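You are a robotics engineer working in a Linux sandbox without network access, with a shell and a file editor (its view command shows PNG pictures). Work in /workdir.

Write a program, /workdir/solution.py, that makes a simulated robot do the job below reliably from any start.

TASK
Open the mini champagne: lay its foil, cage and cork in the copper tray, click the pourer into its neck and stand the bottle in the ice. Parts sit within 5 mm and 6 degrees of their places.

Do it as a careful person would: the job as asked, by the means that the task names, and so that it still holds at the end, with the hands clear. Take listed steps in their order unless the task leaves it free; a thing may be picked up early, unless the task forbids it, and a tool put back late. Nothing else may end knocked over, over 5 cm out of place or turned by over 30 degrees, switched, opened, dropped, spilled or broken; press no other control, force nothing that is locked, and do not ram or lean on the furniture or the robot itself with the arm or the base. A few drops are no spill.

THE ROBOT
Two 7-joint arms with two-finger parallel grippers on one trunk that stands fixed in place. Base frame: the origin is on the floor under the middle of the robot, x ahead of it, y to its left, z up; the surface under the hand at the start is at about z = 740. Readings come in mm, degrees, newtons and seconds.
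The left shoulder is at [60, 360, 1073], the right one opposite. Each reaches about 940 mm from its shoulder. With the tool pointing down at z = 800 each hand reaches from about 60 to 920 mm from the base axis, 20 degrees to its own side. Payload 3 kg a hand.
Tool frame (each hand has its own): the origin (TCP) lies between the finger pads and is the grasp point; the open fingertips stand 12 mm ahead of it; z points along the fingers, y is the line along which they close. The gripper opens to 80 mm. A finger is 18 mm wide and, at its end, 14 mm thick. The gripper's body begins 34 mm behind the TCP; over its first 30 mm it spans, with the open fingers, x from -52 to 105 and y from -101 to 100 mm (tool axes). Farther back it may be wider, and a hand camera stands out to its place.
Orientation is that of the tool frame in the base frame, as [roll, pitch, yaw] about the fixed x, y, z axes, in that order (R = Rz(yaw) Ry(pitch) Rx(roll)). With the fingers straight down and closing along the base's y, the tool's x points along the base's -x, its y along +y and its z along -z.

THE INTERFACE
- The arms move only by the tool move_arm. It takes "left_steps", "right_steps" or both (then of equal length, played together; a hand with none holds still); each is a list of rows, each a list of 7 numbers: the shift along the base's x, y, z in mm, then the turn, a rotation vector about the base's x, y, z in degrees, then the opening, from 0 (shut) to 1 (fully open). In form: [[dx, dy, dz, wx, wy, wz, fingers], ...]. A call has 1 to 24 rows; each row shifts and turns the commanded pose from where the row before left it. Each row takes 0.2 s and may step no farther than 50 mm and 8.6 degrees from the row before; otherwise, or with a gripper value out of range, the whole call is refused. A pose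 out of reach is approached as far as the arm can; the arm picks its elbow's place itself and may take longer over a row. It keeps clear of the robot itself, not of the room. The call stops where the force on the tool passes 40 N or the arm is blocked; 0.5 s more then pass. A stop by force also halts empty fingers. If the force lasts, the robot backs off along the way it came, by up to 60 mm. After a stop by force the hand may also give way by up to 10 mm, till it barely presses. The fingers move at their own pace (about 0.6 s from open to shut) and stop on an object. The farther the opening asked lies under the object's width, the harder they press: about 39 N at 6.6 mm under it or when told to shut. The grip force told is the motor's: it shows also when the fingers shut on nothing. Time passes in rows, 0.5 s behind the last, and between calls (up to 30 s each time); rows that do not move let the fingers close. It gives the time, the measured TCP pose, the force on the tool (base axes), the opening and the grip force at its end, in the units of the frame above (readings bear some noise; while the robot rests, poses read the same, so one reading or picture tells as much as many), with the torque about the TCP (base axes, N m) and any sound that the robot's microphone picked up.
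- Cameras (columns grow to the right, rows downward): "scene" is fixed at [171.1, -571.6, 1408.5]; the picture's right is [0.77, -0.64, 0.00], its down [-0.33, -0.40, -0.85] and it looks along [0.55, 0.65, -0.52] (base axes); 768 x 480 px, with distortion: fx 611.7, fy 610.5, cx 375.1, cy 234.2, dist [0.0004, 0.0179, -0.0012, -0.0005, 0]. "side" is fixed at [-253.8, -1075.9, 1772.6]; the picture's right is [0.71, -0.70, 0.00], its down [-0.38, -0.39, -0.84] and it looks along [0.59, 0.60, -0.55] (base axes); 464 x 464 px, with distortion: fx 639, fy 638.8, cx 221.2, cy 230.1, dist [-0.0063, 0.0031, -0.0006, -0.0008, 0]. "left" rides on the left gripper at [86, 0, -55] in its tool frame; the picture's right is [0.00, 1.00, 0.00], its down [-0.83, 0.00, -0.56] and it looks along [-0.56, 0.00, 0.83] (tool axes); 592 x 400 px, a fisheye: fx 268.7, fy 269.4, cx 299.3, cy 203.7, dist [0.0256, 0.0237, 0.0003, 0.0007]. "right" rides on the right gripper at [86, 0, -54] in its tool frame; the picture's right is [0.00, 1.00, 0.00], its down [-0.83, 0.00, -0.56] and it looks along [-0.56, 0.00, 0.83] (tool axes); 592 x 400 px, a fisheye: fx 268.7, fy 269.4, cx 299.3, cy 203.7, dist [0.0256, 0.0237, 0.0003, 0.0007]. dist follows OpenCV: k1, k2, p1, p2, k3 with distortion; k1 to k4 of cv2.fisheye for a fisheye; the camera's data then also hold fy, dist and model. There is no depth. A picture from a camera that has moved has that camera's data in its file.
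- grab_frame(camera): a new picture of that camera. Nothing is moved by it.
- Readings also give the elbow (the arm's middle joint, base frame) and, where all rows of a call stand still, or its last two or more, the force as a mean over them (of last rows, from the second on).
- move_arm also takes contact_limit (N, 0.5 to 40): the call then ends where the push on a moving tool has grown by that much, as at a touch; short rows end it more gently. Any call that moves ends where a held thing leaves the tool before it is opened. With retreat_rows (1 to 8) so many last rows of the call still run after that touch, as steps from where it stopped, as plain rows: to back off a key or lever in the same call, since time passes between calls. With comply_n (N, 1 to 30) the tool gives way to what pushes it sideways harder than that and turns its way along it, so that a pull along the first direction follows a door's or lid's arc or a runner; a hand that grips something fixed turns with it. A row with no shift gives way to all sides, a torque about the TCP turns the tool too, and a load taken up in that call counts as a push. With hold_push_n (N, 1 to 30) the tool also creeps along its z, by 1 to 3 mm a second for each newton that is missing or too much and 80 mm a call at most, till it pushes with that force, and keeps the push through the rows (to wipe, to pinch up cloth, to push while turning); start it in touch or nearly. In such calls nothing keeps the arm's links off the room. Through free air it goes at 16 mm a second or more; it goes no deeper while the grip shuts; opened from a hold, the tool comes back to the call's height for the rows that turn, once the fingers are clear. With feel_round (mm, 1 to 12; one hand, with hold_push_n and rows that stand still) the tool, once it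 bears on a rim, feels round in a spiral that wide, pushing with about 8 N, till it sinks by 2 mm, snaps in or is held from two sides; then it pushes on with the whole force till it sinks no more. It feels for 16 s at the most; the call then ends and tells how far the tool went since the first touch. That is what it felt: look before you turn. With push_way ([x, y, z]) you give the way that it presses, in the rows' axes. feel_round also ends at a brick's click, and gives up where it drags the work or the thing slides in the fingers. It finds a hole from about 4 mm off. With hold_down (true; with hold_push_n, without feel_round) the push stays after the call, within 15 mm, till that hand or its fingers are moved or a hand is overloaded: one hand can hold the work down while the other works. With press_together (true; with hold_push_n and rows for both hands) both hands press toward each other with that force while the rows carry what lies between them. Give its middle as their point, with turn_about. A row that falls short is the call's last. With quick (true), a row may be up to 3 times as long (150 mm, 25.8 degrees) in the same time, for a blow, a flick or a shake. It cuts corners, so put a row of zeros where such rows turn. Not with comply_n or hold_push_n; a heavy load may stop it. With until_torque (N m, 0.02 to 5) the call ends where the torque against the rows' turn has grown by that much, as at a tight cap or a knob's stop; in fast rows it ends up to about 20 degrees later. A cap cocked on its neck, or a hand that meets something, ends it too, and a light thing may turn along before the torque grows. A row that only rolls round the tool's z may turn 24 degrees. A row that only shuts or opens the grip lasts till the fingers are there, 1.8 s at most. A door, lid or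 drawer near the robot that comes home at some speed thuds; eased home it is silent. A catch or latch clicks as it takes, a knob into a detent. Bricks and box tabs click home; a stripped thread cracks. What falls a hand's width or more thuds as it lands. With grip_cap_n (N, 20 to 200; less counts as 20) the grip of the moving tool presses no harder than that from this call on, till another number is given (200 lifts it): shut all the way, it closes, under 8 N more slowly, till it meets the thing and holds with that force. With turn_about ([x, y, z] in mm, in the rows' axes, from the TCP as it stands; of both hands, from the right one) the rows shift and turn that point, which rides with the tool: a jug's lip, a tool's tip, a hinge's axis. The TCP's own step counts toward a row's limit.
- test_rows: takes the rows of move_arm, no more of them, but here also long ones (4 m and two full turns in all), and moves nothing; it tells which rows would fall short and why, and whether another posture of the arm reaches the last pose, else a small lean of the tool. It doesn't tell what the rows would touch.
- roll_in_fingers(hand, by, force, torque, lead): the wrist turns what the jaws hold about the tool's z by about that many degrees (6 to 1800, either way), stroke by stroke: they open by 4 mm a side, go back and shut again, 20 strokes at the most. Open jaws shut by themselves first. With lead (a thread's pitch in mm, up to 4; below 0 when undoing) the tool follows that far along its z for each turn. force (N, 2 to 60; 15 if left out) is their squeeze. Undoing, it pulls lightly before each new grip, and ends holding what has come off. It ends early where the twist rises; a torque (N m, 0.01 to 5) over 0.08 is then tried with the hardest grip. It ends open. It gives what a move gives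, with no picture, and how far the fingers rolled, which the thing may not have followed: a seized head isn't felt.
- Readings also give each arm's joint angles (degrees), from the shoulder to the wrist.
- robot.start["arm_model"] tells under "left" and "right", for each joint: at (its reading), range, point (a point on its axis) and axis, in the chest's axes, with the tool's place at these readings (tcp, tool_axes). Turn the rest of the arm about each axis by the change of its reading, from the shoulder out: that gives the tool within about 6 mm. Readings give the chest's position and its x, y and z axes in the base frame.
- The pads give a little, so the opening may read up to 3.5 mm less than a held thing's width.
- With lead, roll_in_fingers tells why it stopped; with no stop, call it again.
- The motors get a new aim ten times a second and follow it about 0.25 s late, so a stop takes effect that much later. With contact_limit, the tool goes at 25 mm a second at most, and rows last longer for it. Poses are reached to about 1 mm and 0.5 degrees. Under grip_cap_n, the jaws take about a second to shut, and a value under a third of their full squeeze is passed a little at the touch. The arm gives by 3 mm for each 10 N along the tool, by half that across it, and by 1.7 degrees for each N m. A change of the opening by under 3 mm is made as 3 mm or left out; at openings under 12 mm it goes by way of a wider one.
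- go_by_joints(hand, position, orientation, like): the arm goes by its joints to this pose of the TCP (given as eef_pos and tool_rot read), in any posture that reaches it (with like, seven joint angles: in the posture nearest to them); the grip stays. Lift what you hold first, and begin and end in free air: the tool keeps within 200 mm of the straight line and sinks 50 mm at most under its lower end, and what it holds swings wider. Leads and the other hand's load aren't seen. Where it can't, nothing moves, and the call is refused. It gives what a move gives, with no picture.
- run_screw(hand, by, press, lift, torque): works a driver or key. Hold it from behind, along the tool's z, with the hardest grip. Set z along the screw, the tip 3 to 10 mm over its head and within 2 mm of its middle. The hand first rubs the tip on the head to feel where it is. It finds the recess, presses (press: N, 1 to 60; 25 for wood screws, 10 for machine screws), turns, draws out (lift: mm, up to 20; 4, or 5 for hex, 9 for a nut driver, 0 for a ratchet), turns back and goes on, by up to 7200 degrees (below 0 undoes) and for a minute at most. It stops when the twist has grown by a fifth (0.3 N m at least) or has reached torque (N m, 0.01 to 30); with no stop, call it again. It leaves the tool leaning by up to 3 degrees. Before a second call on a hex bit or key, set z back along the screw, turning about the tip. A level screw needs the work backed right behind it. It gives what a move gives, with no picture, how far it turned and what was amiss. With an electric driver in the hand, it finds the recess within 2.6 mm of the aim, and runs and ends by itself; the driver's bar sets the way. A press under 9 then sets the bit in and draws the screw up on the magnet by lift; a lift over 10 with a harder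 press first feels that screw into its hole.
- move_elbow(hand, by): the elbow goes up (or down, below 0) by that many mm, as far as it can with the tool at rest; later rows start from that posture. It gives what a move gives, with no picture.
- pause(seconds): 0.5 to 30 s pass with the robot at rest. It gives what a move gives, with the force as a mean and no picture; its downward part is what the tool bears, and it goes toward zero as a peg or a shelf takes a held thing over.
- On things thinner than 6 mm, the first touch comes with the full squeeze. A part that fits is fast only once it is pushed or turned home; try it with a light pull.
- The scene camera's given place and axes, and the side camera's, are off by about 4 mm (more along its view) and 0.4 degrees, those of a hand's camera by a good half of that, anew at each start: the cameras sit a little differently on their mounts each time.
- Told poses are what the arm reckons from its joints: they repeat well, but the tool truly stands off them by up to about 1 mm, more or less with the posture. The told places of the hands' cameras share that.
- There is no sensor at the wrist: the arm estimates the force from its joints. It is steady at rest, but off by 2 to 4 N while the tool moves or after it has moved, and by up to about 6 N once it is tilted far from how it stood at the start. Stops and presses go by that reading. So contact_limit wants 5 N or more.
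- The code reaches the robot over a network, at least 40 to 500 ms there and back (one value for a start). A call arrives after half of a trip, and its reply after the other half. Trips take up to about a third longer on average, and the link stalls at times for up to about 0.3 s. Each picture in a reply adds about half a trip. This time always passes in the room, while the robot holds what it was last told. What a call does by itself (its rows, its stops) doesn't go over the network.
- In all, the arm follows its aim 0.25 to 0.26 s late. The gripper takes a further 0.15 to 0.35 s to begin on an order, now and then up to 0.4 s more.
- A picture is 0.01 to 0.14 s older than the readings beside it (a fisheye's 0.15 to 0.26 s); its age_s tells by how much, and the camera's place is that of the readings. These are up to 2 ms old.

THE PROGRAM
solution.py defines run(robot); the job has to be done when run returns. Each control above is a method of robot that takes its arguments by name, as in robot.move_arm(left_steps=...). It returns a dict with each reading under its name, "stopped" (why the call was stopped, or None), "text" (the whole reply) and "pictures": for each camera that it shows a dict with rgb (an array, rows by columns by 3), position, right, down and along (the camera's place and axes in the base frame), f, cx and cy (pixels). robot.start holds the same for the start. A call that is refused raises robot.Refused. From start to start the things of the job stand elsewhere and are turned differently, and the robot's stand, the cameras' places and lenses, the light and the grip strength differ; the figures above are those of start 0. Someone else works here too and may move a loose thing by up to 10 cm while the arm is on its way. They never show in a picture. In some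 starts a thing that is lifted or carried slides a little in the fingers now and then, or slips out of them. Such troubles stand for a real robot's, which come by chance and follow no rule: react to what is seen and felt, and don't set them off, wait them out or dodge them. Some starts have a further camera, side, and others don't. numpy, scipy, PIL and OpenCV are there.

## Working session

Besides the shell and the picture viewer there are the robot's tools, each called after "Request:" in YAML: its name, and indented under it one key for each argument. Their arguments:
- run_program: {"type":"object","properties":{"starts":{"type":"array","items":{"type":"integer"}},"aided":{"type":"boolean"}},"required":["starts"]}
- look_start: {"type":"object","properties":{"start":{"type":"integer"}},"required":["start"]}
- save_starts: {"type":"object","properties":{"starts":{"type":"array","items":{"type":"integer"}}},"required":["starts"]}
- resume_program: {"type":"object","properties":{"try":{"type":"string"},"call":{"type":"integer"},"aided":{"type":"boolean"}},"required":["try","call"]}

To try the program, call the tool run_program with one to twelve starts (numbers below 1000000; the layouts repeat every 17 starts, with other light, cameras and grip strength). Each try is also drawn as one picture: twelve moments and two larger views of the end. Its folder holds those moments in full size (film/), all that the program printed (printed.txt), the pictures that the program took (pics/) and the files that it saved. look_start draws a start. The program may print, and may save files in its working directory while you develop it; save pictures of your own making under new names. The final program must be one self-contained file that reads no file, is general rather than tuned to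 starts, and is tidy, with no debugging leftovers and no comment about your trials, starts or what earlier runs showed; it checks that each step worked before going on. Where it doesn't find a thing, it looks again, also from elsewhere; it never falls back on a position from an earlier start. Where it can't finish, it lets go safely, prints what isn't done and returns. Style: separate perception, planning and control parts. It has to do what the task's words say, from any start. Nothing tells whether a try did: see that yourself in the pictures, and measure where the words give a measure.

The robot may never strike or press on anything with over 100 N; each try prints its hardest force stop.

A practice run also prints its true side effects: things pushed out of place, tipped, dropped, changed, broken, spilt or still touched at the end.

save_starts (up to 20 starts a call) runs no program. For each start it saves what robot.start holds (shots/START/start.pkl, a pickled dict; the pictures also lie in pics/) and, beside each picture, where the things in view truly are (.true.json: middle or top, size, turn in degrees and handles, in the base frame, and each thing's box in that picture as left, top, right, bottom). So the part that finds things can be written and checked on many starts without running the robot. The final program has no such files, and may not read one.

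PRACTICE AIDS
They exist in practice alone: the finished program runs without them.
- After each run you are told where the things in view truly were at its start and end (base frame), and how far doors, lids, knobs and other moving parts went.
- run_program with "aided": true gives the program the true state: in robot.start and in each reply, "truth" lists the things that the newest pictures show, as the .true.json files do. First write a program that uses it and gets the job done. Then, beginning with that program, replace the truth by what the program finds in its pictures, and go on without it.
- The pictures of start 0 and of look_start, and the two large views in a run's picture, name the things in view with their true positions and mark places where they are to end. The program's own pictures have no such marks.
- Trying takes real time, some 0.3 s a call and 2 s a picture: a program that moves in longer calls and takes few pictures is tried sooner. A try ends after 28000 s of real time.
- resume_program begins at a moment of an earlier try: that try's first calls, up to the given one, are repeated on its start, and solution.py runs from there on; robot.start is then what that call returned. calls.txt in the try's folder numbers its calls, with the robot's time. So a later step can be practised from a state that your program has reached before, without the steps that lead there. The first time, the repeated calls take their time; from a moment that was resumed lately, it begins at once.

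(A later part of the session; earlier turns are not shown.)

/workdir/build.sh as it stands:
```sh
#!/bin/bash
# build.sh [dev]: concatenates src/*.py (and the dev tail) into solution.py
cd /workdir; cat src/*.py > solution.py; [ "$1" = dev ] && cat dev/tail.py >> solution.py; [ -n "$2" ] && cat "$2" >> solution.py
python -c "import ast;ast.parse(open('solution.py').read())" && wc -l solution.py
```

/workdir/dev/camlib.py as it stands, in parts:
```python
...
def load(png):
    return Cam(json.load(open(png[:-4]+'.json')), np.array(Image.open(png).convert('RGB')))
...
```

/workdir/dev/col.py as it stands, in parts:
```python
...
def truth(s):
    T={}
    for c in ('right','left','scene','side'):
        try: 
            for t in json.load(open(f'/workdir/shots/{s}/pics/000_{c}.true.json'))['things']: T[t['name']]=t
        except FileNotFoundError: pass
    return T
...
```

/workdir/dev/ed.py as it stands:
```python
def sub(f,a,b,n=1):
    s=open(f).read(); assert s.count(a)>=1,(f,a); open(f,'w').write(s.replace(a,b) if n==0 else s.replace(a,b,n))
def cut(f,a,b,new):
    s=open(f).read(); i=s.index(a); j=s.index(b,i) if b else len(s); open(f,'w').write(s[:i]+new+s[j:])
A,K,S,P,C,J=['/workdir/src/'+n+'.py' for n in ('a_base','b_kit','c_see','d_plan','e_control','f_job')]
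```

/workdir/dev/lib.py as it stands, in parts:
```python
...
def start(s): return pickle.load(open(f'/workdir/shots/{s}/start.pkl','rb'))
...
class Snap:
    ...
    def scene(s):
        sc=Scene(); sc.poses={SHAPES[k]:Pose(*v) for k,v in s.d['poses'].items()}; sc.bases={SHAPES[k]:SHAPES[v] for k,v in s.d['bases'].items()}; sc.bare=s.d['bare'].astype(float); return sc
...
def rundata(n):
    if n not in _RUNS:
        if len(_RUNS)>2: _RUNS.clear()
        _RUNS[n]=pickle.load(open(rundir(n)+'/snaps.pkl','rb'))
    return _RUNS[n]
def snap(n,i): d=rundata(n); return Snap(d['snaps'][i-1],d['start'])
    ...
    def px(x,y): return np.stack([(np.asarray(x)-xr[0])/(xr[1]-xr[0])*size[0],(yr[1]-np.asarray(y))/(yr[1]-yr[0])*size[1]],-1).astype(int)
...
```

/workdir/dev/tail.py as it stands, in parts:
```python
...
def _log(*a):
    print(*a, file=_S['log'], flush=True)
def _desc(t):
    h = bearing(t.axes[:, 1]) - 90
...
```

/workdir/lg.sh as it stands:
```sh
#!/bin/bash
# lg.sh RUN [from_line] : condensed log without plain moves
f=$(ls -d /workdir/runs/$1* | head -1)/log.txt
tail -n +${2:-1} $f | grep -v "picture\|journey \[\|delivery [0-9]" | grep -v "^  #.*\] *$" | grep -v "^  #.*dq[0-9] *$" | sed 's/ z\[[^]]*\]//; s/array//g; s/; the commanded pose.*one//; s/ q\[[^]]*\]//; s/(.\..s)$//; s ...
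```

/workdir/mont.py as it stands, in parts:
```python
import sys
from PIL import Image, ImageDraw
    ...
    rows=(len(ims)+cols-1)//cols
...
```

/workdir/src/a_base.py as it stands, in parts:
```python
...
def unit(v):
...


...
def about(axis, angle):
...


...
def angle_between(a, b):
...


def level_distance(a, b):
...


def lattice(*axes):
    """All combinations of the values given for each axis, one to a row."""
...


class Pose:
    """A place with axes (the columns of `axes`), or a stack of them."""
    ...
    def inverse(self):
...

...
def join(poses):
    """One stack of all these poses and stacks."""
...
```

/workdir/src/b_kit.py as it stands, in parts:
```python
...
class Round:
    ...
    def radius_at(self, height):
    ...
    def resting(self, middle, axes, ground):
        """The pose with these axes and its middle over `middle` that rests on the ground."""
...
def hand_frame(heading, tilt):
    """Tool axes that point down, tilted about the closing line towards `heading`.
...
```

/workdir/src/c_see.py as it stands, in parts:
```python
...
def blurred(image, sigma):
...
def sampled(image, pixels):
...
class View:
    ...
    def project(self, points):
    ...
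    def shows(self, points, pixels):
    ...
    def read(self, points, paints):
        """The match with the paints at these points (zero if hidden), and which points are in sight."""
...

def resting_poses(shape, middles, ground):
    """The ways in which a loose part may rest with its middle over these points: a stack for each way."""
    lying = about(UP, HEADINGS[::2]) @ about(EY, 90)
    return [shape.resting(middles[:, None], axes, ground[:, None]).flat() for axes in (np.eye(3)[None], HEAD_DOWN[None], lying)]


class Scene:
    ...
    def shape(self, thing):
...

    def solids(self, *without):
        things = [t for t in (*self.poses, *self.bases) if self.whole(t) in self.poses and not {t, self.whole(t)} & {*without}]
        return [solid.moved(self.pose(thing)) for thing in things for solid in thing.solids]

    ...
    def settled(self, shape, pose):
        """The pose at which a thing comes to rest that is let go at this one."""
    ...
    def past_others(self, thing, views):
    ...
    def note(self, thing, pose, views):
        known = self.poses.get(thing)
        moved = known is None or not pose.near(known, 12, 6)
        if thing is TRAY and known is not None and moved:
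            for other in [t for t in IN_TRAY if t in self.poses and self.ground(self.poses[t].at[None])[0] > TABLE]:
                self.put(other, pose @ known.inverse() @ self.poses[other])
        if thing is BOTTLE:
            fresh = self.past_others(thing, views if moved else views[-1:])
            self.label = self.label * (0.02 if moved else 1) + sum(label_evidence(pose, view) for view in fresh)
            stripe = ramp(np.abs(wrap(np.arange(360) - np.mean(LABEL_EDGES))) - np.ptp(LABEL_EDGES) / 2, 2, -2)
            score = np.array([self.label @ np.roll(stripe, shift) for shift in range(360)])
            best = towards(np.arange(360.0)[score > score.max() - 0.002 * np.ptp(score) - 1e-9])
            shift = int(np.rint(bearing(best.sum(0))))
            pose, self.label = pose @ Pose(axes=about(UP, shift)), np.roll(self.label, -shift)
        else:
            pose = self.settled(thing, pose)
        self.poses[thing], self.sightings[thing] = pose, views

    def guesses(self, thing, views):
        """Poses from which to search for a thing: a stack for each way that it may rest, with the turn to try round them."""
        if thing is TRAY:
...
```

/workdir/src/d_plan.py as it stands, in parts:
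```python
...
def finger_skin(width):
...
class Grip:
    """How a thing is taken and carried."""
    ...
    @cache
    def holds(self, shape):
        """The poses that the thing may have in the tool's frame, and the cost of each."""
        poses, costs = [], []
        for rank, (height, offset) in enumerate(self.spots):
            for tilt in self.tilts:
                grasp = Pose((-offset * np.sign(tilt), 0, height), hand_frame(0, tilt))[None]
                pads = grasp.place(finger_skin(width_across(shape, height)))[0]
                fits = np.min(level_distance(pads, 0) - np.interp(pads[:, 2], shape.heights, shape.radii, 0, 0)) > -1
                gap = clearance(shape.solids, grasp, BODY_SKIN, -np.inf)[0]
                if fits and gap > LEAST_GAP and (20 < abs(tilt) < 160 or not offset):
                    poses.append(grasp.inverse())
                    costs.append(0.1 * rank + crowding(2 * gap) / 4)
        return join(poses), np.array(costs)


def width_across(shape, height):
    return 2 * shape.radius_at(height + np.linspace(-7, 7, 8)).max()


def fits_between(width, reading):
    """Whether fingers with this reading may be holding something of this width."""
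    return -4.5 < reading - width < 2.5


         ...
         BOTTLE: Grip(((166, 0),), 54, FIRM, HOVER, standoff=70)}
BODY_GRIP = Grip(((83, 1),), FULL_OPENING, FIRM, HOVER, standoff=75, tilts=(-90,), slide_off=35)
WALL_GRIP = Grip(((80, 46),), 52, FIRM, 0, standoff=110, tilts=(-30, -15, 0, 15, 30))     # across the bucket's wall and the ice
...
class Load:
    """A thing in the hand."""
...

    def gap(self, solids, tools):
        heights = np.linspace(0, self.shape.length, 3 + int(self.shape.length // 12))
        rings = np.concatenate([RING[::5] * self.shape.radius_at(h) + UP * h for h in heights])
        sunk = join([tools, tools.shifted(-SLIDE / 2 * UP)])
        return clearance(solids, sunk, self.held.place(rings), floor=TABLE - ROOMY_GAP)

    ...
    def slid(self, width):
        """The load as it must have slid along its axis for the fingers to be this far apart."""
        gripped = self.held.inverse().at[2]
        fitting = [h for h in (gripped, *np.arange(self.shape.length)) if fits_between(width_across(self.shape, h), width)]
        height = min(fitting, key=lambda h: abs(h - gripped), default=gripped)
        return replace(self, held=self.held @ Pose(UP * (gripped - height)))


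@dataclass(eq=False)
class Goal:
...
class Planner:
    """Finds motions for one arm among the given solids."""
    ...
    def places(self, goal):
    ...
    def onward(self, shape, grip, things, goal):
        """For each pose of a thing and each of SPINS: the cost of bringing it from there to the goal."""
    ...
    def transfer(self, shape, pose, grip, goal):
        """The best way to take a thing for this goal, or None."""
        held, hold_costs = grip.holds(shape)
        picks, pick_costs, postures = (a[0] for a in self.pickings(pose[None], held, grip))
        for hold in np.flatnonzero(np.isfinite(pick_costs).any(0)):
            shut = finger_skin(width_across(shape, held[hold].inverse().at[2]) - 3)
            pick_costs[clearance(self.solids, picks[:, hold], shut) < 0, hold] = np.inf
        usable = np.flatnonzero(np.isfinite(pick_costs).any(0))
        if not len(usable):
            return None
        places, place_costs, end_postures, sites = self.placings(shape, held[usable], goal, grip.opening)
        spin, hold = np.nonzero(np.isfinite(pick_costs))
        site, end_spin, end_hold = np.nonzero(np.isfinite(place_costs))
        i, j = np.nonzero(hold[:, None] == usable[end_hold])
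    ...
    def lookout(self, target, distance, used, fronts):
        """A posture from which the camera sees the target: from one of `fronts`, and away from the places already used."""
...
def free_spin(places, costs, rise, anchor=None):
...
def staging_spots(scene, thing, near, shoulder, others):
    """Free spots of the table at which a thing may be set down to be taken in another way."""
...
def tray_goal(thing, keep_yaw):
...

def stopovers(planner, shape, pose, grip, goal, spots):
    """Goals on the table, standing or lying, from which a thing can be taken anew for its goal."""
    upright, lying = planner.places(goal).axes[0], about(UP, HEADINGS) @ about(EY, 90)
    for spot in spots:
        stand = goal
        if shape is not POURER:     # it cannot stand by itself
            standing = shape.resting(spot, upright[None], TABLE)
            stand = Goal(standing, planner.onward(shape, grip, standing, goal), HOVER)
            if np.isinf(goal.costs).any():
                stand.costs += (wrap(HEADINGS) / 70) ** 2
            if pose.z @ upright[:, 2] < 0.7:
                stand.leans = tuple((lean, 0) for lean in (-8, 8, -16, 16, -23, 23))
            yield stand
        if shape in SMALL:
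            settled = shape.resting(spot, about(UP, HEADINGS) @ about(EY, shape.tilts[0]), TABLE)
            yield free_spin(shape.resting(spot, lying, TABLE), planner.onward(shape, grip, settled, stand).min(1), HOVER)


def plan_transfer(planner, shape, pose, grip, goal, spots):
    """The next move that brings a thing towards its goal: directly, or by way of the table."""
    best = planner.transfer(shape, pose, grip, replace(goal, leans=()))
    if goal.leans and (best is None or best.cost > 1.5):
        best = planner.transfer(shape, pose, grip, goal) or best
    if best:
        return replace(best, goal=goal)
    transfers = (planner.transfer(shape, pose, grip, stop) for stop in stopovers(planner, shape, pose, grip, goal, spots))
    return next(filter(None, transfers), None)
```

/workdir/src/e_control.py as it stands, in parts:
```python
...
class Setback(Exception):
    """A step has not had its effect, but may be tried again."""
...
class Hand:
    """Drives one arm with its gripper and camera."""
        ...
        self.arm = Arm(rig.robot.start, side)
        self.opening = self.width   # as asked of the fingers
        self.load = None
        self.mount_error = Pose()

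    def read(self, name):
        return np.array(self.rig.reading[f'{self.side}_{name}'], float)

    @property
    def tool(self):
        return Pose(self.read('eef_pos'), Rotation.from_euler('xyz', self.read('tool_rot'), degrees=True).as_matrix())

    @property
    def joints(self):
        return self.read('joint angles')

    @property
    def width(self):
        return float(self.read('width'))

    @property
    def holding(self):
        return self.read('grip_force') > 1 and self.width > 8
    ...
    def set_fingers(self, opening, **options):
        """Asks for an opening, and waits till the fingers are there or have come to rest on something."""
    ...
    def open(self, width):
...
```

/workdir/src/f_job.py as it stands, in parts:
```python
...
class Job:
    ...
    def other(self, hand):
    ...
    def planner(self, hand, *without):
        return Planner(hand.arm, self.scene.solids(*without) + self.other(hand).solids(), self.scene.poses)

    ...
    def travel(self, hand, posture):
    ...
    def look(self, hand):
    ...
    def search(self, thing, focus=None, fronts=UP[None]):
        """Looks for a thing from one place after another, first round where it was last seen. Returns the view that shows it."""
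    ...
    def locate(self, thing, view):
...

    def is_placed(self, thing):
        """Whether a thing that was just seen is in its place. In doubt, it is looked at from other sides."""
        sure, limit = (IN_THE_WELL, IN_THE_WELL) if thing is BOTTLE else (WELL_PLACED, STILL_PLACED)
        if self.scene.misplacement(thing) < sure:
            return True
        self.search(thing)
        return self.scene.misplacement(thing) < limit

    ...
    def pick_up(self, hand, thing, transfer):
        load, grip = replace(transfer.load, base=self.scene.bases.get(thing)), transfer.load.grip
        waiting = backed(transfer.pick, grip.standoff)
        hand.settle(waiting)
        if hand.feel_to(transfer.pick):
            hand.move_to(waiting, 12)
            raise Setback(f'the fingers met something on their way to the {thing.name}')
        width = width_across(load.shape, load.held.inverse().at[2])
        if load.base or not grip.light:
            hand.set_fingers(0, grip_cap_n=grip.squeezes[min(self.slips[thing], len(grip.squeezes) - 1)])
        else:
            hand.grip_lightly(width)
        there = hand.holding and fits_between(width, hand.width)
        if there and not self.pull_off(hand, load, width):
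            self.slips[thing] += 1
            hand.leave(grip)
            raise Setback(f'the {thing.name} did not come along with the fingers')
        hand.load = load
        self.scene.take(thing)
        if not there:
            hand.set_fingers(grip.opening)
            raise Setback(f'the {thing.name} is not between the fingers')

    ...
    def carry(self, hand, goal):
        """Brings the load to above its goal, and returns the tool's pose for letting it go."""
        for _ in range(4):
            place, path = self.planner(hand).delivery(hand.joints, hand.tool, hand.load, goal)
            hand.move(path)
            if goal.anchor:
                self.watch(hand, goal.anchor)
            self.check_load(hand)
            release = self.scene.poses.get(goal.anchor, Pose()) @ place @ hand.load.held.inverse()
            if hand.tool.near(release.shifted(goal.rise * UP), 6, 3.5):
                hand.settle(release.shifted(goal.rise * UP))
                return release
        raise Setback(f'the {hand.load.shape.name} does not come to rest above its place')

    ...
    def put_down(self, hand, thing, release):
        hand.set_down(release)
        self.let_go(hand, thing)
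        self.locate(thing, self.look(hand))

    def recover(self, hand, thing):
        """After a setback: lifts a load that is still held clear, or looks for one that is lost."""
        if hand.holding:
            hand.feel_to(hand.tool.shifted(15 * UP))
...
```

```bash
cd /workdir/dev; cat > /tmp/e.py <<'EOF'
from ed import *
sub(P,'''    @cache
    def holds(self, shape):
        """The poses that the thing may have''','''    def width(self, shape, height):
        """How far apart the fingers are when they hold the thing at this height."""
        return 2 * shape.radius_at(height + np.linspace(-7, 7, 8)).max()

    @cache
    def holds(self, shape):
        """The poses that the thing may have''')
sub(P,"finger_skin(width_across(shape, height))","finger_skin(self.width(shape, height))")
cut(P,"def width_across","def fits_between",'''class EndGrip(Grip):
    """A grip on the two ends of a thing that lies too close to another to be taken by its sides."""

    def width(self, shape, height):
        return shape.length

    def holds(self, shape):
        grasps = join([Pose((-offset, 0, height), about(EX, self.tilts) @ hand_frame(0, 90)) for height, offset in self.spots])
        return grasps.inverse(), 0.1 * np.repeat(np.arange(len(self.spots)), len(self.tilts))


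''')
sub(P,'''BODY_GRIP = Grip(''','''END_GRIPS = {thing: EndGrip(((thing.length / 2, 9), (thing.length / 2, 12)), thing.length + 12, GENTLE, 45,
                            tilts=(-90, 90), light=thing is FOIL) for thing in SMALL}
BODY_GRIP = Grip(''')
sub(P,'''    def gap(self, solids, tools):
        heights''','''    @property
    def height(self):
        """Where on its axis it is held."""
        return self.held.inverse().at[2]

    def gap(self, solids, tools):
        heights''')
cut(P,"        gripped = self.held.inverse().at[2]","@dataclass(eq=False)",'''        heights = self.height, *np.arange(self.shape.length)
        fitting = [height for height in heights if fits_between(self.grip.width(self.shape, height), width)]
        slide = min((self.height - height for height in fitting), key=abs, default=0)
        return replace(self, held=self.held @ Pose(UP * slide))


''')
sub(P,"finger_skin(width_across(shape, held[hold].inverse().at[2]) - 3)","finger_skin(grip.width(shape, held[hold].inverse().at[2]) - 3)")
sub(J,"width_across(load.shape, load.held.inverse().at[2])","grip.width(load.shape, load.height)")
sub(P,'''    transfers = (planner.transfer(shape, pose, grip, stop) for stop in stopovers(planner, shape, pose, grip, goal, spots))
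    return next(filter(None, transfers), None)''','''    ways = ((grip, stop) for stop in stopovers(planner, shape, pose, grip, goal, spots))
    if shape in SMALL and abs(pose.z[2]) < 0.7:
        clear = (free_spin(lying_at(shape, spot, shape.tilts[0])[::3], 0, HOVER) for spot in spots)
        ways = chain(ways, ((END_GRIPS[shape], stop) for stop in clear))
    return next(filter(None, (planner.transfer(shape, pose, *way) for way in ways)), None)''')
sub(P,'''def stopovers(''','''def lying_at(shape, spot, tilt):
    """A thing on its side on the table, in each of HEADINGS."""
    return shape.resting(spot, about(UP, HEADINGS) @ about(EY, tilt), TABLE)


def stopovers(''')
sub(P,"    upright, lying = planner.places(goal).axes[0], about(UP, HEADINGS) @ about(EY, 90)\n","    upright = planner.places(goal).axes[0]\n")
cut(P,"            settled = shape.resting(spot, about(UP, HEADINGS)","def plan_transfer",'''            costs = planner.onward(shape, grip, lying_at(shape, spot, shape.tilts[0]), stand).min(1)
            yield free_spin(lying_at(shape, spot, 90), costs, HOVER)


''')
EOF
PYTHONPATH=. python /tmp/e.py; grep -n width_across ../src/*; cat > q50.py <<'EOF'
exec(open('lib.py').read())
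s=snap((55,116),21); sc=s.scene(); arm=Arm(s.st,'right')
pose=sc.poses[CORK]; print(pose.at,pose.z,sc.poses[STAND].at)
pl=Planner(arm,sc.solids(CORK)+s.other,sc.poses); goal=tray_goal(CORK,False)
t0=time.time(); t=plan_transfer(pl,CORK,pose,GRIPS[CORK],goal,staging_spots(sc,CORK,pose.at,arm.shoulder,pl.solids)); print(time.time()-t0)
print(t and (t.cost,t.pick.at,t.pick.axes,t.load.grip,t.load.held.at))
EOF
export OMP_NUM_THREADS=1 OPENBLAS_NUM_THREADS=1; python q50.py
```

```text
[605.54 -64.08 748.44] [0.56 0.79 0.24] [583.2  -41.52 740.  ]
25.01953363418579
(np.float64(0.752684000350823), array([615.19, -54.18, 764.  ]), array([[-0.83,  0.56, -0.01],
       [ 0.53,  0.79,  0.3 ],
       [ 0.18,  0.24, -0.95]]), EndGrip(spots=((np.float64(17.0), 9), (np.float64(17.0), 12)), opening=np.float64(46.0), squeezes=(20, 26, 32, 200), lift=45, standoff=50.0, tilts=(-90, 90), spin_costs=(0.0, 0.0, 0.0, 0.0, 0.0, 0.0, 0.0, 0.0, 0.0, 0.0, 0.0, 0.0, 0.0, 0.0, 0.0, 0.0, 0.0, 0.0, 0.0, 0.0, 0.0, 0.0, 0.0, 0.0, 0.0, 0.0, 0.0, 0.0, 0.0, 0.0, 0.0, 0.0, 0.0, 0.0, 0.0, 0.0), light=False, slide_off=0.0), array([  0., -17.,  12.]))
```

```bash
cd /workdir/dev; cat > mkres.py <<'EOF'
# mkres.py run start snap body.py : writes dev/yr.py, which restores the program's state before that picture and then runs body(job)
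exec(open('lib.py').read())
import base64,zlib
run,st,i=map(int,sys.argv[1:4]); D=rundata((run,st)); d=D['snaps'][i-1]
mounts={s['side']:s['mount'] for s in D['snaps'][2:]}
state=dict(poses=d['poses'],bases=d['bases'],bare=d['bare'],mounts=mounts,load=d['load'],arm={k:D['start'][k] for k in ('arm_model','chest position','chest axes')})
blob=base64.b85encode(zlib.compress(pickle.dumps(state))).decode()
open('yr.py','w').write(f'''
import base64, zlib
_STATE = _pk.loads(zlib.decompress(base64.b85decode({blob!r})))
_SH = {{t.name: t for t in (TRAY, LEAFLET, STAND, BOTTLE, FOIL, CAGE, CORK, POURER)}}
def _restore(job):
    sc = job.scene
    sc.poses = {{_SH[k]: Pose(*v) for k, v in _STATE['poses'].items()}}; sc.bases = {{_SH[k]: _SH[v] for k, v in _STATE['bases'].items()}}; sc.bare = _STATE['bare'].astype(float)
    for side, m in _STATE['mounts'].items(): getattr(job, side).mount_error = Pose(*m)
    if job.left.holding: job.left.opening = 0; job.left.load = Load(sc.shape(BOTTLE), job.left.tool.inverse() @ sc.pose(BOTTLE), BODY_GRIP)
    if _STATE['load']: job.right.opening = 0; job.right.load = Load(_SH[_STATE['load'][0]], Pose(*_STATE['load'][1]), GRIPS[_SH[_STATE['load'][0]]])
_steps = Job.steps
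'''+open(sys.argv[4]).read())
print('resume at call',d['n'])
EOF
cat > b1.py <<'EOF'
def _new(self):
    _restore(self)
    return [('find', lambda: self.search(CORK))] + _steps(self)[5:]
Job.steps = _new
EOF
python mkres.py 55 116 20 b1.py; cd ..; sed -n 108,116p runs/055_start116/calls.txt | cut -c1-80; ./build.sh dev dev/yr.py
```

```text
resume at call 113
108 219.1 s pause
109 219.2 s grab_frame
110 225.9 s move_arm
111 230.9 s move_arm
112 232.0 s pause
113 232.2 s grab_frame
114 260.4 s move_arm
115 261.4 s pause
116 261.5 s grab_frame
2403 solution.py
```

Request:
resume_program:
  try: "055_start116"
  call: 111
  aided: true

```text
start 116: the program ran to its end; ended at 548 s after 219 calls; force stops 0; side effects: none; picture: runs/056_start116/film.png
truly, at the start (base frame, mm): chiller tray middle [798.0, -154.0, 788.0], turned -82.0 degrees; mini champagne bottle middle [730.0, 74.0, 835.0], turned -167.0 degrees; gold foil middle [730.0, 74.0, 932.0], turned -167.0 degrees; copper pourer middle [585.0, -40.0, 777.0], turned -90.0 degrees
truly, at the end (base frame, mm): chiller tray middle [798.0, -154.0, 788.0], turned -82.0 degrees; mini champagne bottle middle [579.0, 120.0, 835.0], turned -165.0 degrees; gold foil middle [837.0, -189.0, 765.0], turned 143.0 degrees; wire cage middle [836.0, -243.0, 761.0], turned -83.0 degrees; small cork middle [773.0, -223.0, 761.0], turned -36.0 degrees; copper pourer middle [590.0, -200.0, 774.0], turned 146.0 degrees; flute foot middle [840.0, -555.0, 756.0], turned -90.0 degrees
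Trying again, since the pourer does not come to rest above its place.
Trying again, since the pourer does not come to rest above its place.
Trying again, since the pourer does not come to rest above its place.
Trying again, since the pourer does not come to rest above its place.
Trying again, since the pourer does not come to rest above its place.
Trying again, since the pourer does not come to rest above its place.
Trying again, since the pourer does not come to rest above its place.
Trying again, since the pourer does not come to rest above its place.
Trying again, since the pourer does not come to rest above its place.
Trying again, since the pourer does not come to rest above its place.
Stopped, since the pourer does not get to its place. Not done: click the pourer into the neck; put right what has been moved in the tray; stand the bottle in the ice; see that the pourer still holds; see that the parts are in place; move the hands clear.
calls 218 pictures 51 cpu 64s time 548s
rss 264
SCORE foil 1.3/z765/t0 cage 1.6/z761/t0 cork 0.7/z761/t180 bottle 304.7/z835/t0 yaws -1 -83 pourer z774
```

```bash
cd /workdir; grep -n "" runs/056_start116/log.txt | sed -n '/approach pourer/,+42p' | cut -c1-200 | head -70
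```

```text
94:    approach pourer cost 0.3 pick [584.2 -39.1 781. ] h130 t0 l0 anchor bottle (2.0s)
95:  #71 402s r 1  [584.3 -39.4 830.4] h130 t-0 l0 F[-0.7  0.6 -1.6] w41.9/0 q[ 16  32  16 113 -14  37 -89]  
96:  #72 404s r 10 {'contact_limit': 7.0} [584.7 -39.3 781.6] h130 t0 l0 F[-3.7  2.2 -0.4] w41.9/0 q[ 17  39  14 111 -16  33 -88]  
97:  #73 406s r 1 {'grip_cap_n': 200} [584.5 -39.1 782.1] h130 t0 l0 F[-3.4  2.3 -0.2] w25.5/34 q[ 17  38  14 111 -16  33 -88]  
98:  #74 407s r 1 {'grip_cap_n': 200} [584.5 -39.1 782.1] h130 t0 l0 F[-3.3  2.4 -0.2] w25.5/34 q[ 17  38  14 111 -16  33 -88]  
99:    !! pourer MOVED by [ 0.  0. 45.] now [585. -40. 822.] yaw -90.0 tilt 0
100:  #75 410s r 12  [584.  -39.5 827.7] h130 t0 l0 F[-1.3  2.  -3.7] w25.5/34 q[ 15  33  16 112 -14  37 -89]  
101:    delivery 10 (0.1s)
102:  #76 413s r 10  [579.5 119.8 990.9] h131 t-0 l0 F[-0.5 -0.6 -1.4] w25.5/34 q[ 25  34  23  84 -14  64 -80]  
103:  #78 picture 12 right
104:    confirm bottle True [578.2 120.5 739.8] y-16.0 z[0. 0. 1.] ERR [-0.5  0.5 -0.2] yaw 149.0 tilt 0.2/0 (0.1s)
105:    delivery 2 (0.1s)
106:  #79 415s r 2  [578.6 120.4 992. ] h124 t0 l0 F[-0.3  1.6 -2.1] w25.5/34 q[ 26  34  22  84 -13  64 -74]  
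107:  #81 picture 13 right
108:    confirm bottle True [578.5 120.4 739.8] y137.0 z[0. 0. 1.] ERR [-0.3  0.4 -0.2] yaw -58.0 tilt 0.2/0 (0.2s)
109:    delivery 2 (0.1s)
110:  #82 418s r 2  [578.7 120.4 991.7] h117 t-0 l0 F[-0.9  0.9 -2.1] w25.5/34 q[ 27  34  20  83 -13  65 -67]  
111:  #84 picture 14 right
112:    confirm bottle True [578.6 120.3 739.8] y-70.0 z[0. 0. 1.] ERR [-0.1  0.3 -0.2] yaw 95.0 tilt 0.1/0 (0.2s)
113:    delivery 1 (0.1s)
114:  #85 420s r 1  [579.  120.5 992. ] h110 t0 l-0 F[ 0.  -0.2 -2.5] w25.5/34 q[ 28  34  20  84 -12  64 -61]  
115:  #87 picture 15 right
116:    confirm bottle True [578.8 120.2 739.8] y83.0 z[ 0. -0.  1.] ERR [-0.   0.2 -0.2] yaw -112.0 tilt 0.1/0 (0.3s)
117:    carry raised Setback('the pourer does not come to rest above its place') (1.9s)
118:  #88 423s r 3 {'contact_limit': 7.0} [ 579.6  120.4 1007.4] h110 t0 l-0 F[-1.5  0.8 -2.4] w25.5/34 q[ 28  33  20  83 -12  66 -61]  
119:    delivery 2 (0.1s)
120:  #89 424s r 2  [578.9 120.3 991.4] h103 t-0 l0 F[-1.   0.5 -0.7] w25.5/34 q[ 28  34  18  84 -11  64 -54]  
121:  #91 picture 16 right
122:    confirm bottle True [578.7 120.  739.8] y-124.0 z[0. 0. 1.] ERR [-0.2  0.  -0.2] yaw 41.0 tilt 0.1/0 (0.3s)
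123:    delivery 2 (0.1s)
124:  #92 427s r 2  [579.7 120.  991.8] h96 t0 l0 F[-1.1  2.5 -1.4] w25.5/34 q[ 29  34  18  84 -10  64 -48]  
125:  #94 picture 17 right
126:    confirm bottle True [578.6 119.8 739.8] y29.0 z[0. 0. 1.] ERR [-0.2 -0.1 -0.2] yaw -166.0 tilt 0.1/0 (0.3s)
127:    delivery 2 (0.1s)
128:  #95 430s r 2  [578.  120.2 992.1] h89 t-0 l0 F[-1.5  0.4 -2.5] w25.5/34 q[ 30  33  16  84 -10  65 -41]  
129:  #97 picture 18 right
130:    confirm bottle True [578.3 119.6 739.9] y-178.0 z[0. 0. 1.] ERR [-0.3 -0.3 -0.1] yaw -13.0 tilt 0.2/0 (0.3s)
131:    delivery 2 (0.1s)
132:  #98 432s r 2  [580.  120.1 991.6] h82 t-0 l0 F[-2.2  0.6 -2.8] w25.5/34 q[ 31  34  15  83  -9  65 -34]  
133:  #100 picture 19 right
134:    confirm bottle True [578.3 119.4 739.8] y-25.0 z[0. 0. 1.] ERR [-0.4 -0.5 -0.2] yaw 140.0 tilt 0.2/0 (0.3s)
135:    carry raised Setback('the pourer does not come to rest above its place') (1.7s)
136:  #101 435s r 3 {'contact_limit': 7.0} [ 579.6  120.  1006.6] h82 t-0 l0 F[-0.2  1.  -2.5] w25.5/34 q[ 31  33  15  82  -9  66 -34]  
```

```bash
cd /workdir; ./lg.sh 056_start116 | head -24
```

```text
 find cork False 
 #5 243s r J [ 525. -296.9 1020.3] h-90 t-60 l0 F[-1.6 2.2 -3.7] w41.6/0 dq10 
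 find cork False 
 find cork True [605.6 -64.2 748.4] y59.5 ERR [-2.1 -0.6 0.6] yaw -102.5 tilt 76.0/76 
 confirm cork True [605.3 -63.7 748.4] y59.5 ERR [-2.4 -0.1 0.6] yaw -102.5 tilt 76.0/76 
 approach cork cost 0.8 pick [614.9 -53.7 764. ] h-34 t-11 l14 anchor None (28.2s)
 !! cork MOVED by [-1. -1. 44.] now [616. -51. 796.] yaw 161.0 tilt 77
 carry [ 588.5 -202.5 764.2] h-30 t0 l14 
 #25 311s r 19 {'contact_limit': 5} [ 589.1 -202.6 765.4] h-30 t-0 l14 F[-1.1 -0.1 0.5] w32.9/17 stopped in row 19 (right hand): touch; the commanded pose now lies on the
 lower 1.2 
 confirm cork True [ 584.2 -215.9 748.4] y27.4 ERR [-1.1 -0.3 0.6] yaw -133.6 tilt 76.0/76 
 confirm cork True [ 583.1 -215.7 748.4] y24.3 ERR [-1.5 -0.5 0.6] yaw -136.7 tilt 76.0/76 
 approach cork cost 2.9 pick [ 583.1 -216. 757.7] h60 t29 l0 anchor None 
 !! cork MOVED by [ 0. 0. 42.] now [ 593. -201. 794.] yaw 160.0 tilt 77
 carry [ 590.1 -219.4 776.1] h-102 t-59 l-0 
 lower 0.3 
 confirm cork True [ 588.4 -219.5 774. ] y88.1 ERR [-1.6 0.5 0. ] yaw 143.1 tilt 180.0/180 
 confirm cork True [ 588.6 -219.9 774. ] y88.1 ERR [-1.4 0.1 0. ] yaw 143.1 tilt 180.0/180 
 approach cork cost 0.4 pick [ 588.6 -219.9 772. ] h18 t15 l-0 anchor tray 
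 !! cork MOVED by [ 0. 1. 41.] now [ 590. -219. 798.] yaw -55.0 tilt 179
 confirm tray True [ 797.5 -153.6 740. ] y-82.3 ERR [ -0.5 0.4 -48. ] yaw -0.3 tilt 0.0/0 
 carry [ 771.6 -222.7 776. ] h38 t15 l0 
 lower -0.2 
 confirm cork True [ 771.7 -223. 778. ] y107.6 ERR [-1.3 0. 0. ] yaw 143.6 tilt 180.0/180 
```

```bash
cd /workdir/dev; grep -n "frames\|poses.get(goal" ../src/*.py | cut -c1-170; cat > /tmp/e.py <<'EOF'
from ed import *
sub(S,'''    def solids(self, *without):
        things''','''    def frames(self):
        """The frames in which goals are given. That of the bottle does not turn with its label."""
        return {thing: pose @ Pose(axes=about(UP, -pose.yaw * (thing is BOTTLE))) for thing, pose in self.poses.items()}

    def solids(self, *without):
        things''')
sub(J,"+ self.other(hand).solids(), self.scene.poses)","+ self.other(hand).solids(), self.scene.frames())")
sub(J,"self.scene.poses.get(goal.anchor, Pose()) @ place","self.scene.frames().get(goal.anchor, Pose()) @ place")
sub(S,"score = np.array([self.label @ np.roll(stripe, shift) for shift in range(360)])","score = np.array([self.label @ np.roll(stripe, shift) + 1e-6 * (shift == 0) for shift in range(360)])")
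EOF
PYTHONPATH=. python /tmp/e.py; cat q43.py
```

```text
../src/d_plan.py:315:    def __init__(self, arm, solids, frames=None):
../src/d_plan.py:316:        self.arm, self.solids, self.frames = arm, solids + [arm.column], frames or {}
../src/d_plan.py:319:        return self.frames.get(goal.anchor, Pose()) @ goal.places
../src/d_plan.py:553:        return self.frames.get(goal.anchor, Pose()).inverse() @ best[1], best[2]
../src/f_job.py:221:            release = self.scene.poses.get(goal.anchor, Pose()) @ place @ hand.load.held.inverse()
exec(open('lib.py').read())
R=(50,116)
_r=Scene.refine
def r(self,thing,pose,views):
    p,s=_r(self,thing,pose,views); print('  ',p.at,p.z,round(s,2),round(appearance_of(self.shape(thing)).match(p[None],views)[0],2),[float(round(appearance_of(self.shape(thing)).match(p[None],[v])[0],2)) for v in views]); return p,s
Scene.refine=r
ims=[]
for i in (41,43):
    a,b=snap(R,i),snap(R,i+1); sc=b.scene(); sc.take(FOIL)
    print(sc.find(FOIL,[a.view,b.view])); found=sc.poses[FOIL]
    for s in (a,b):
        t=s.truth['foil']; tp=Pose((*t['centre'][:2],782),HEAD_DOWN); app=appearance_of(FOIL); print(s.view.eye)
        ims+= [draw(s.view,[outl(app,tp,s.view)],s=7,pad=60),draw(s.view,[outl(app,found,s.view)],s=7,pad=60)]
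W=Image.new('RGB',(1320,660))
for k,im in enumerate(ims): im=im.copy(); im.thumbnail((330,330)); W.paste(im,(k%4*330,k//4*330))
W.save('/tmp/a.png')
```

```bash
cd /workdir/dev; export OMP_NUM_THREADS=1 OPENBLAS_NUM_THREADS=1; sed -i 's/ - 0.002 \* np.ptp(score) - 1e-9\]/ - 0.002 * np.ptp(score)]/' ../src/c_see.py; cat > q51.py <<'EOF'
exec(open('lib.py').read())
ims=[]
def crop(s,c,r=34):
    v=s.view; c=np.array(c,float); px=v.project(c[None])[0]; d=np.linalg.norm(c-v.eye); h=int(r/d*v.focal[0])+1
    if not v.shows(c[None],px[None])[0]: return None
    x,y=map(int,px); im=(np.clip(v.image,0,1)*255).astype(np.uint8)[max(y-h,0):y+h,max(x-h,0):x+h]
    im=cv2.resize(im,(160,160),interpolation=cv2.INTER_CUBIC); cv2.putText(im,f"{d:.0f} {angle_between(unit(v.eye-c),UP):.0f}",(2,12),0,.4,(255,255,255)); return im
rows=[]
for R,want in (((50,116),180),((55,116),0),((55,133),0),((55,135),0),((55,122),0)):
    n=0
    for i in range(3,len(rundata(R)['snaps'])+1):
        s=snap(R,i); t=s.truth.get('foil')
        if not t or s.load is FOIL or abs((t.get('tilt') or 0)-want)>10 or t['centre'][2]>800: continue
        if np.linalg.norm(np.array(t['centre'])-s.view.eye)>330: continue
        im=crop(s,t['centre'])
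        if im is not None: ims.append(im); n+=1
        if n>=(16 if want else 6): break
    ims+=[np.zeros((160,160,3),np.uint8)]*(-len(ims)%8 if want else 0)
ims+=[np.zeros((160,160,3),np.uint8)]*(-len(ims)%8)
Image.fromarray(np.vstack([np.hstack(ims[k:k+8]) for k in range(0,len(ims),8)])).save('/tmp/a.png')
EOF
python q51.py
```

```text
(no output)
```

View /tmp/a.png

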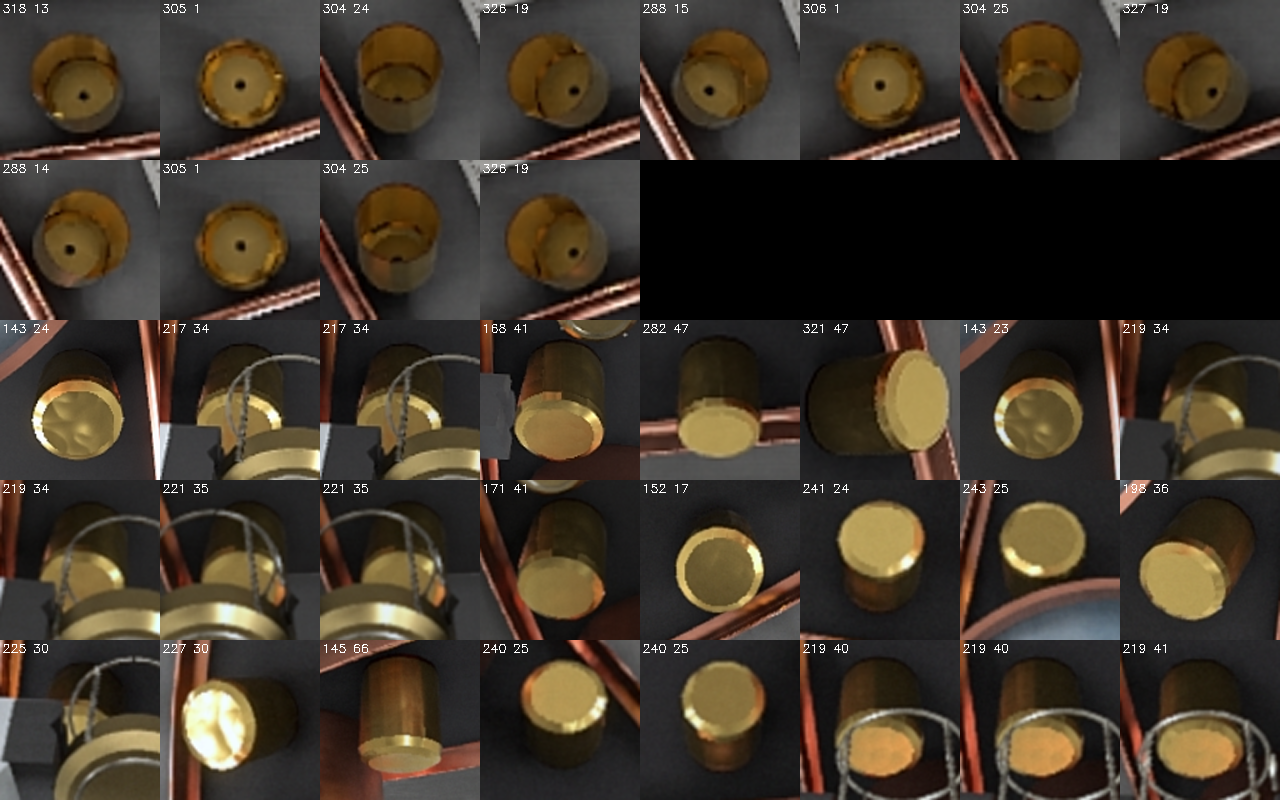

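```bash
cd /workdir/runs; for d in 04[0-9]_* 05[0-5]_*; do [ -f $d/log.txt ] || continue; n=$(grep -c "" $d/log.txt); [ $n -lt 150 ] && continue; echo "$d slid:$(grep "SLID" $d/log.txt | awk '{print $2}' | tr '\n' ',') out:$(grep -c "^  #.*left the tool" $d/log.txt) retry:$(grep -c Trying $d/printed.txt) $(grep -o "The job is done\|Stopped" $d/printed.txt)"; done | cut -c1-130; cat ../dev/q29.py ../dev/q29s.py
```

```text
040_start110 slid: out:0 retry:0 The job is done
040_start112 slid:bottle, out:0 retry:0 The job is done
040_start113 slid:bottle,pourer, out:0 retry:1 The job is done
040_start114 slid: out:0 retry:0 The job is done
040_start116 slid: out:0 retry:0 The job is done
040_start117 slid: out:0 retry:0 The job is done
040_start119 slid: out:0 retry:0 The job is done
040_start120 slid: out:0 retry:0 The job is done
040_start121 slid:pourer, out:0 retry:0 The job is done
040_start122 slid:foil, out:0 retry:10 Stopped
040_start125 slid: out:0 retry:0 
040_start128 slid: out:0 retry:10 Stopped
048_start112 slid: out:0 retry:0 The job is done
048_start113 slid: out:0 retry:1 The job is done
048_start118 slid: out:0 retry:0 The job is done
048_start122 slid:bottle,pourer, out:0 retry:0 The job is done
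048_start125 slid:pourer, out:0 retry:0 The job is done
048_start128 slid: out:0 retry:8 Stopped
050_start111 slid: out:1 retry:0 The job is done
050_start113 slid: out:1 retry:0 The job is done
050_start116 slid: out:2 retry:2 Stopped
050_start122 slid:foil, out:2 retry:14 Stopped
050_start128 slid:foil, out:2 retry:2 The job is done
050_start129 slid: out:0 retry:0 The job is done
050_start130 slid: out:0 retry:0 Stopped
050_start131 slid: out:0 retry:0 The job is done
055_start116 slid: out:1 retry:1 Stopped
055_start122 slid: out:0 retry:0 The job is done
055_start130 slid: out:0 retry:0 The job is done
055_start132 slid: out:0 retry:0 The job is done
055_start133 slid:pourer, out:3 retry:0 The job is done
055_start134 slid: out:5 retry:0 The job is done
055_start135 slid:bottle, out:0 retry:0 The job is done
055_start136 slid: out:0 retry:0 The job is done
exec(open('lib.py').read())
import random,itertools
random.seed(int(sys.argv[1])); out=[]
runs=[(40,s) for s in (110,112,113,114,116,117,119,120,121)]+[(48,s) for s in (111,112,113,118,122,125)]
rec=[]
_r=Scene.refine
def r(self,thing,pose,views):
    p,s=_r(self,thing,pose,views); rec.append((round(p.z[2],1),round(s,2),round(appearance_of(self.shape(thing)).match(p[None],views)[0],2))); return p,s
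Scene.refine=r
for run in runs[int(sys.argv[1])::2]:
    S=rundata(run)['snaps']; sn={}
    for p in PARTS:
        c=[]
        for k,x in enumerate(S):
            if x['side']=='right' and p.name in x['poses'] and p.name in x['truth'] and not x['load']:
                s=sn.setdefault(k,snap(run,k+1)); sc=s.scene()
                if sc.in_sight(p,s.view) and np.linalg.norm(s.view.eye-s.truth[p.name]['centre'])<420: c.append(k)
        pairs=[(a,b) for a,b in itertools.combinations(c,2) if np.allclose(sn[a].truth[p.name]['centre'],sn[b].truth[p.name]['centre'],atol=1) and np.linalg.norm(sn[a].view.eye-sn[b].view.eye)>110 and set(S[a]['poses'])==set(S[b]['poses'])]
        for a,b in random.sample(pairs,min(len(pairs),4)):
            sc=sn[b].scene(); t=sn[b].truth[p.name]; known=sc.poses[p]; V=[sn[a].view,sn[b].view]
            sc.take(p); rec.clear(); ok=sc.find(p,V)
            e=np.linalg.norm((p.middle(sc.poses[p])-t['centre'])[:2]) if ok else -1
            good=ok and e<5 and sc.poses[p].z@known.z>.8
            out.append((run,a+1,b+1,p.name,'good' if good else 'wrong' if ok else 'missed',round(e,1),round(known.z[2],1),[tuple(map(float,x)) for x in rec]))
            sc=sn[b].scene(); sc.take(p); V=[v.behind([drum(30,-25,25).moved(Pose(t['centre']))],blank=True) for v in V]; rec.clear()
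            if sc.find(p,V): out.append((run,a+1,b+1,p.name,'false',sc.poses[p].at.round(),0,[tuple(map(float,x)) for x in rec]))
pickle.dump(out,open(f'/tmp/o{sys.argv[1]}.pkl','wb'))
import pickle,collections
o=pickle.load(open('/tmp/o0.pkl','rb'))+pickle.load(open('/tmp/o1.pkl','rb'))
print(collections.Counter((x[3],x[4]) for x in o))
for x in [x for x in o if x[4] in ('wrong','false')][:14]: print(*x)
```

```bash
cd /workdir/dev; export OMP_NUM_THREADS=1 OPENBLAS_NUM_THREADS=1; cat > q52.py <<'EOF'
exec(open('lib.py').read())
def speck(top,view):
    patch=top+lattice(*[np.arange(-16,16.1,.5)]*2,[0]).reshape(65,65,3)
    px=view.project(patch); inner=level_distance(patch,top)<11
    if not view.shows(patch,px)[inner].all(): return None
    level=np.log(sampled(view.image,px).mean(-1)+.02).astype(np.float32)
    return cv2.morphologyEx(blurred(level,1),cv2.MORPH_BLACKHAT,cv2.getStructuringElement(cv2.MORPH_ELLIPSE,(11,11)))[inner].max()
out=[]
runs=[(50,116)]+[(55,s) for s in (116,122,130,132,133,134,135,136)]+[(50,s) for s in (111,113,129,131)]+[(48,s) for s in (112,118,125)]+[(40,s) for s in (110,114,117,119,120,121)]
for R in runs:
    for i,d in enumerate(rundata(R)['snaps'],1):
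        t=d['truth'].get('foil')
        if i<3 or not t or d['load'] or t['centre'][2]>800 or 10<(t.get('tilt') or 0)<170 or 'foil' not in d['poses']: continue
        s=snap(R,i); sc=s.scene(); top=np.array(t['centre'])+21*UP+np.random.normal(0,1,3)*[1,1,0]
        v=sc.past_others(FOIL,[s.view])[0]; sl=angle_between(unit(v.eye-top),UP); dist=np.linalg.norm(v.eye-top)
        m=speck(top,v)
        if m is not None and sl<45: out.append((t.get('tilt') or 0,sl,dist,m,R,i))
print('down',[(int(o[1]),int(o[2]),round(float(o[3]),2)) for o in out if o[0]>90])
up=[o for o in out if o[0]<90]; print(len(up))
for o in sorted(up,key=lambda o:-o[3])[:14]: print(int(o[1]),int(o[2]),round(float(o[3]),2),o[4],o[5])
EOF
python q52.py
```

```text
down [(14, 297, 1.47), (34, 315, 0.66), (1, 284, 1.67), (26, 284, 0.62), (19, 306, 0.42), (40, 343, 0.1), (15, 267, 1.78), (1, 285, 1.57), (26, 284, 0.42), (19, 307, 0.57), (40, 343, 0.07), (15, 268, 0.73), (1, 283, 1.49), (26, 285, 0.74), (19, 305, 0.55), (40, 342, 0.05)]
64
36 292 0.35 (55, 135) 46
25 122 0.33 (55, 133) 9
27 126 0.24 (50, 129) 9
26 128 0.24 (55, 136) 9
28 124 0.24 (55, 130) 9
29 300 0.24 (50, 129) 29
27 121 0.23 (50, 116) 10
27 124 0.23 (55, 116) 9
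27 135 0.2 (40, 119) 11
22 303 0.16 (55, 132) 37
37 151 0.16 (55, 132) 30
34 143 0.16 (55, 134) 24
32 147 0.15 (40, 117) 20
27 127 0.13 (48, 112) 10
```

```bash
cd /workdir/dev; cat > /tmp/e.py <<'EOF'
from ed import *
sub(S,'''def resting_poses(''','''def foil_righted(pose, view):
    """The pose of a standing foil, turned over if the view tells so: its inside has a dark speck, its top has none."""
    middle = FOIL.middle(pose)
    top = middle + UP * FOIL.length / 2
    patch = top + lattice(*[np.linspace(-16, 16, 65)] * 2, [0]).reshape(65, 65, 3)
    pixels, face, slant = view.project(patch), level_distance(patch, top) < 11, angle_between(unit(view.eye - top), UP)
    level = blurred(np.log(sampled(view.image, pixels).mean(-1) + 0.02), 1)
    speck = cv2.morphologyEx(level, cv2.MORPH_BLACKHAT, cv2.getStructuringElement(cv2.MORPH_ELLIPSE, (11, 11)))[face].max()
    wrong = slant < 28 and speck > 0.6 if pose.z[2] > 0 else slant < 12 and speck < 0.35
    if wrong and view.shows(patch, pixels)[face].all():
        return pose @ Pose(UP * FOIL.length, HEAD_DOWN)
    return pose


def resting_poses(''')
sub(S,'''        else:
            pose = self.settled(thing, pose)
''','''        else:
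            pose = self.settled(thing, pose)
        if thing is FOIL and abs(pose.z[2]) > 0.7:
            pose = foil_righted(pose, *self.past_others(thing, views[-1:]))
''')
sub(S,"    middle = FOIL.middle(pose)\n    top = middle + UP","    top = FOIL.middle(pose) + UP")
sub(J,'''    def is_placed(self, thing):''','''    def look_down_on(self, thing):
        """Looks at a thing from straight above, which tells best which end is up."""
        with suppress(Setback):
            self.travel(self.right, self.planner(self.right).lookout(self.scene.pose(thing).at, 230, [], UP[None]))
        self.locate(thing, self.look(self.right))

    def is_placed(self, thing):''')
sub(J,'''                self.locate(thing, self.look(hand))
            except NoWay:
                if not base:''','''                self.locate(thing, self.look(hand))
                if thing in PARTS:
                    self.look_down_on(thing)
            except NoWay:
                if not base:''')
EOF
PYTHONPATH=. python /tmp/e.py; cat > y42.py <<'EOF'

# practice only: lets the chosen things fall once while they are carried
_rng = np.random.default_rng()
_victims = set()
_move = Hand.move
def _m(self, path):
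    if self.load and self.load.shape in _victims and len(path) > 5 and self.holding:
        _victims.discard(self.load.shape)
        k = int(_rng.uniform(0.25, 0.95) * len(path))
        _move(self, path[:k]); self.set_fingers(self.width + 8); self.set_fingers(0); _log('    FORCED DROP', self.load.shape.name, _desc(self.tool))
        raise Setback('it was dropped')
    return _move(self, path)
Hand.move = _m
_run4 = run
def run(robot):
    _victims.update([(FOIL, CORK), (CAGE, POURER), (CAGE, CORK), (FOIL, POURER)][int(robot.start['right_eef_pos'][0] * 10) % 4]); print([v.name for v in _victims])
    _run4(robot)
EOF
cd ..; ./build.sh dev dev/y42.py
```

```text
2432 solution.py
```

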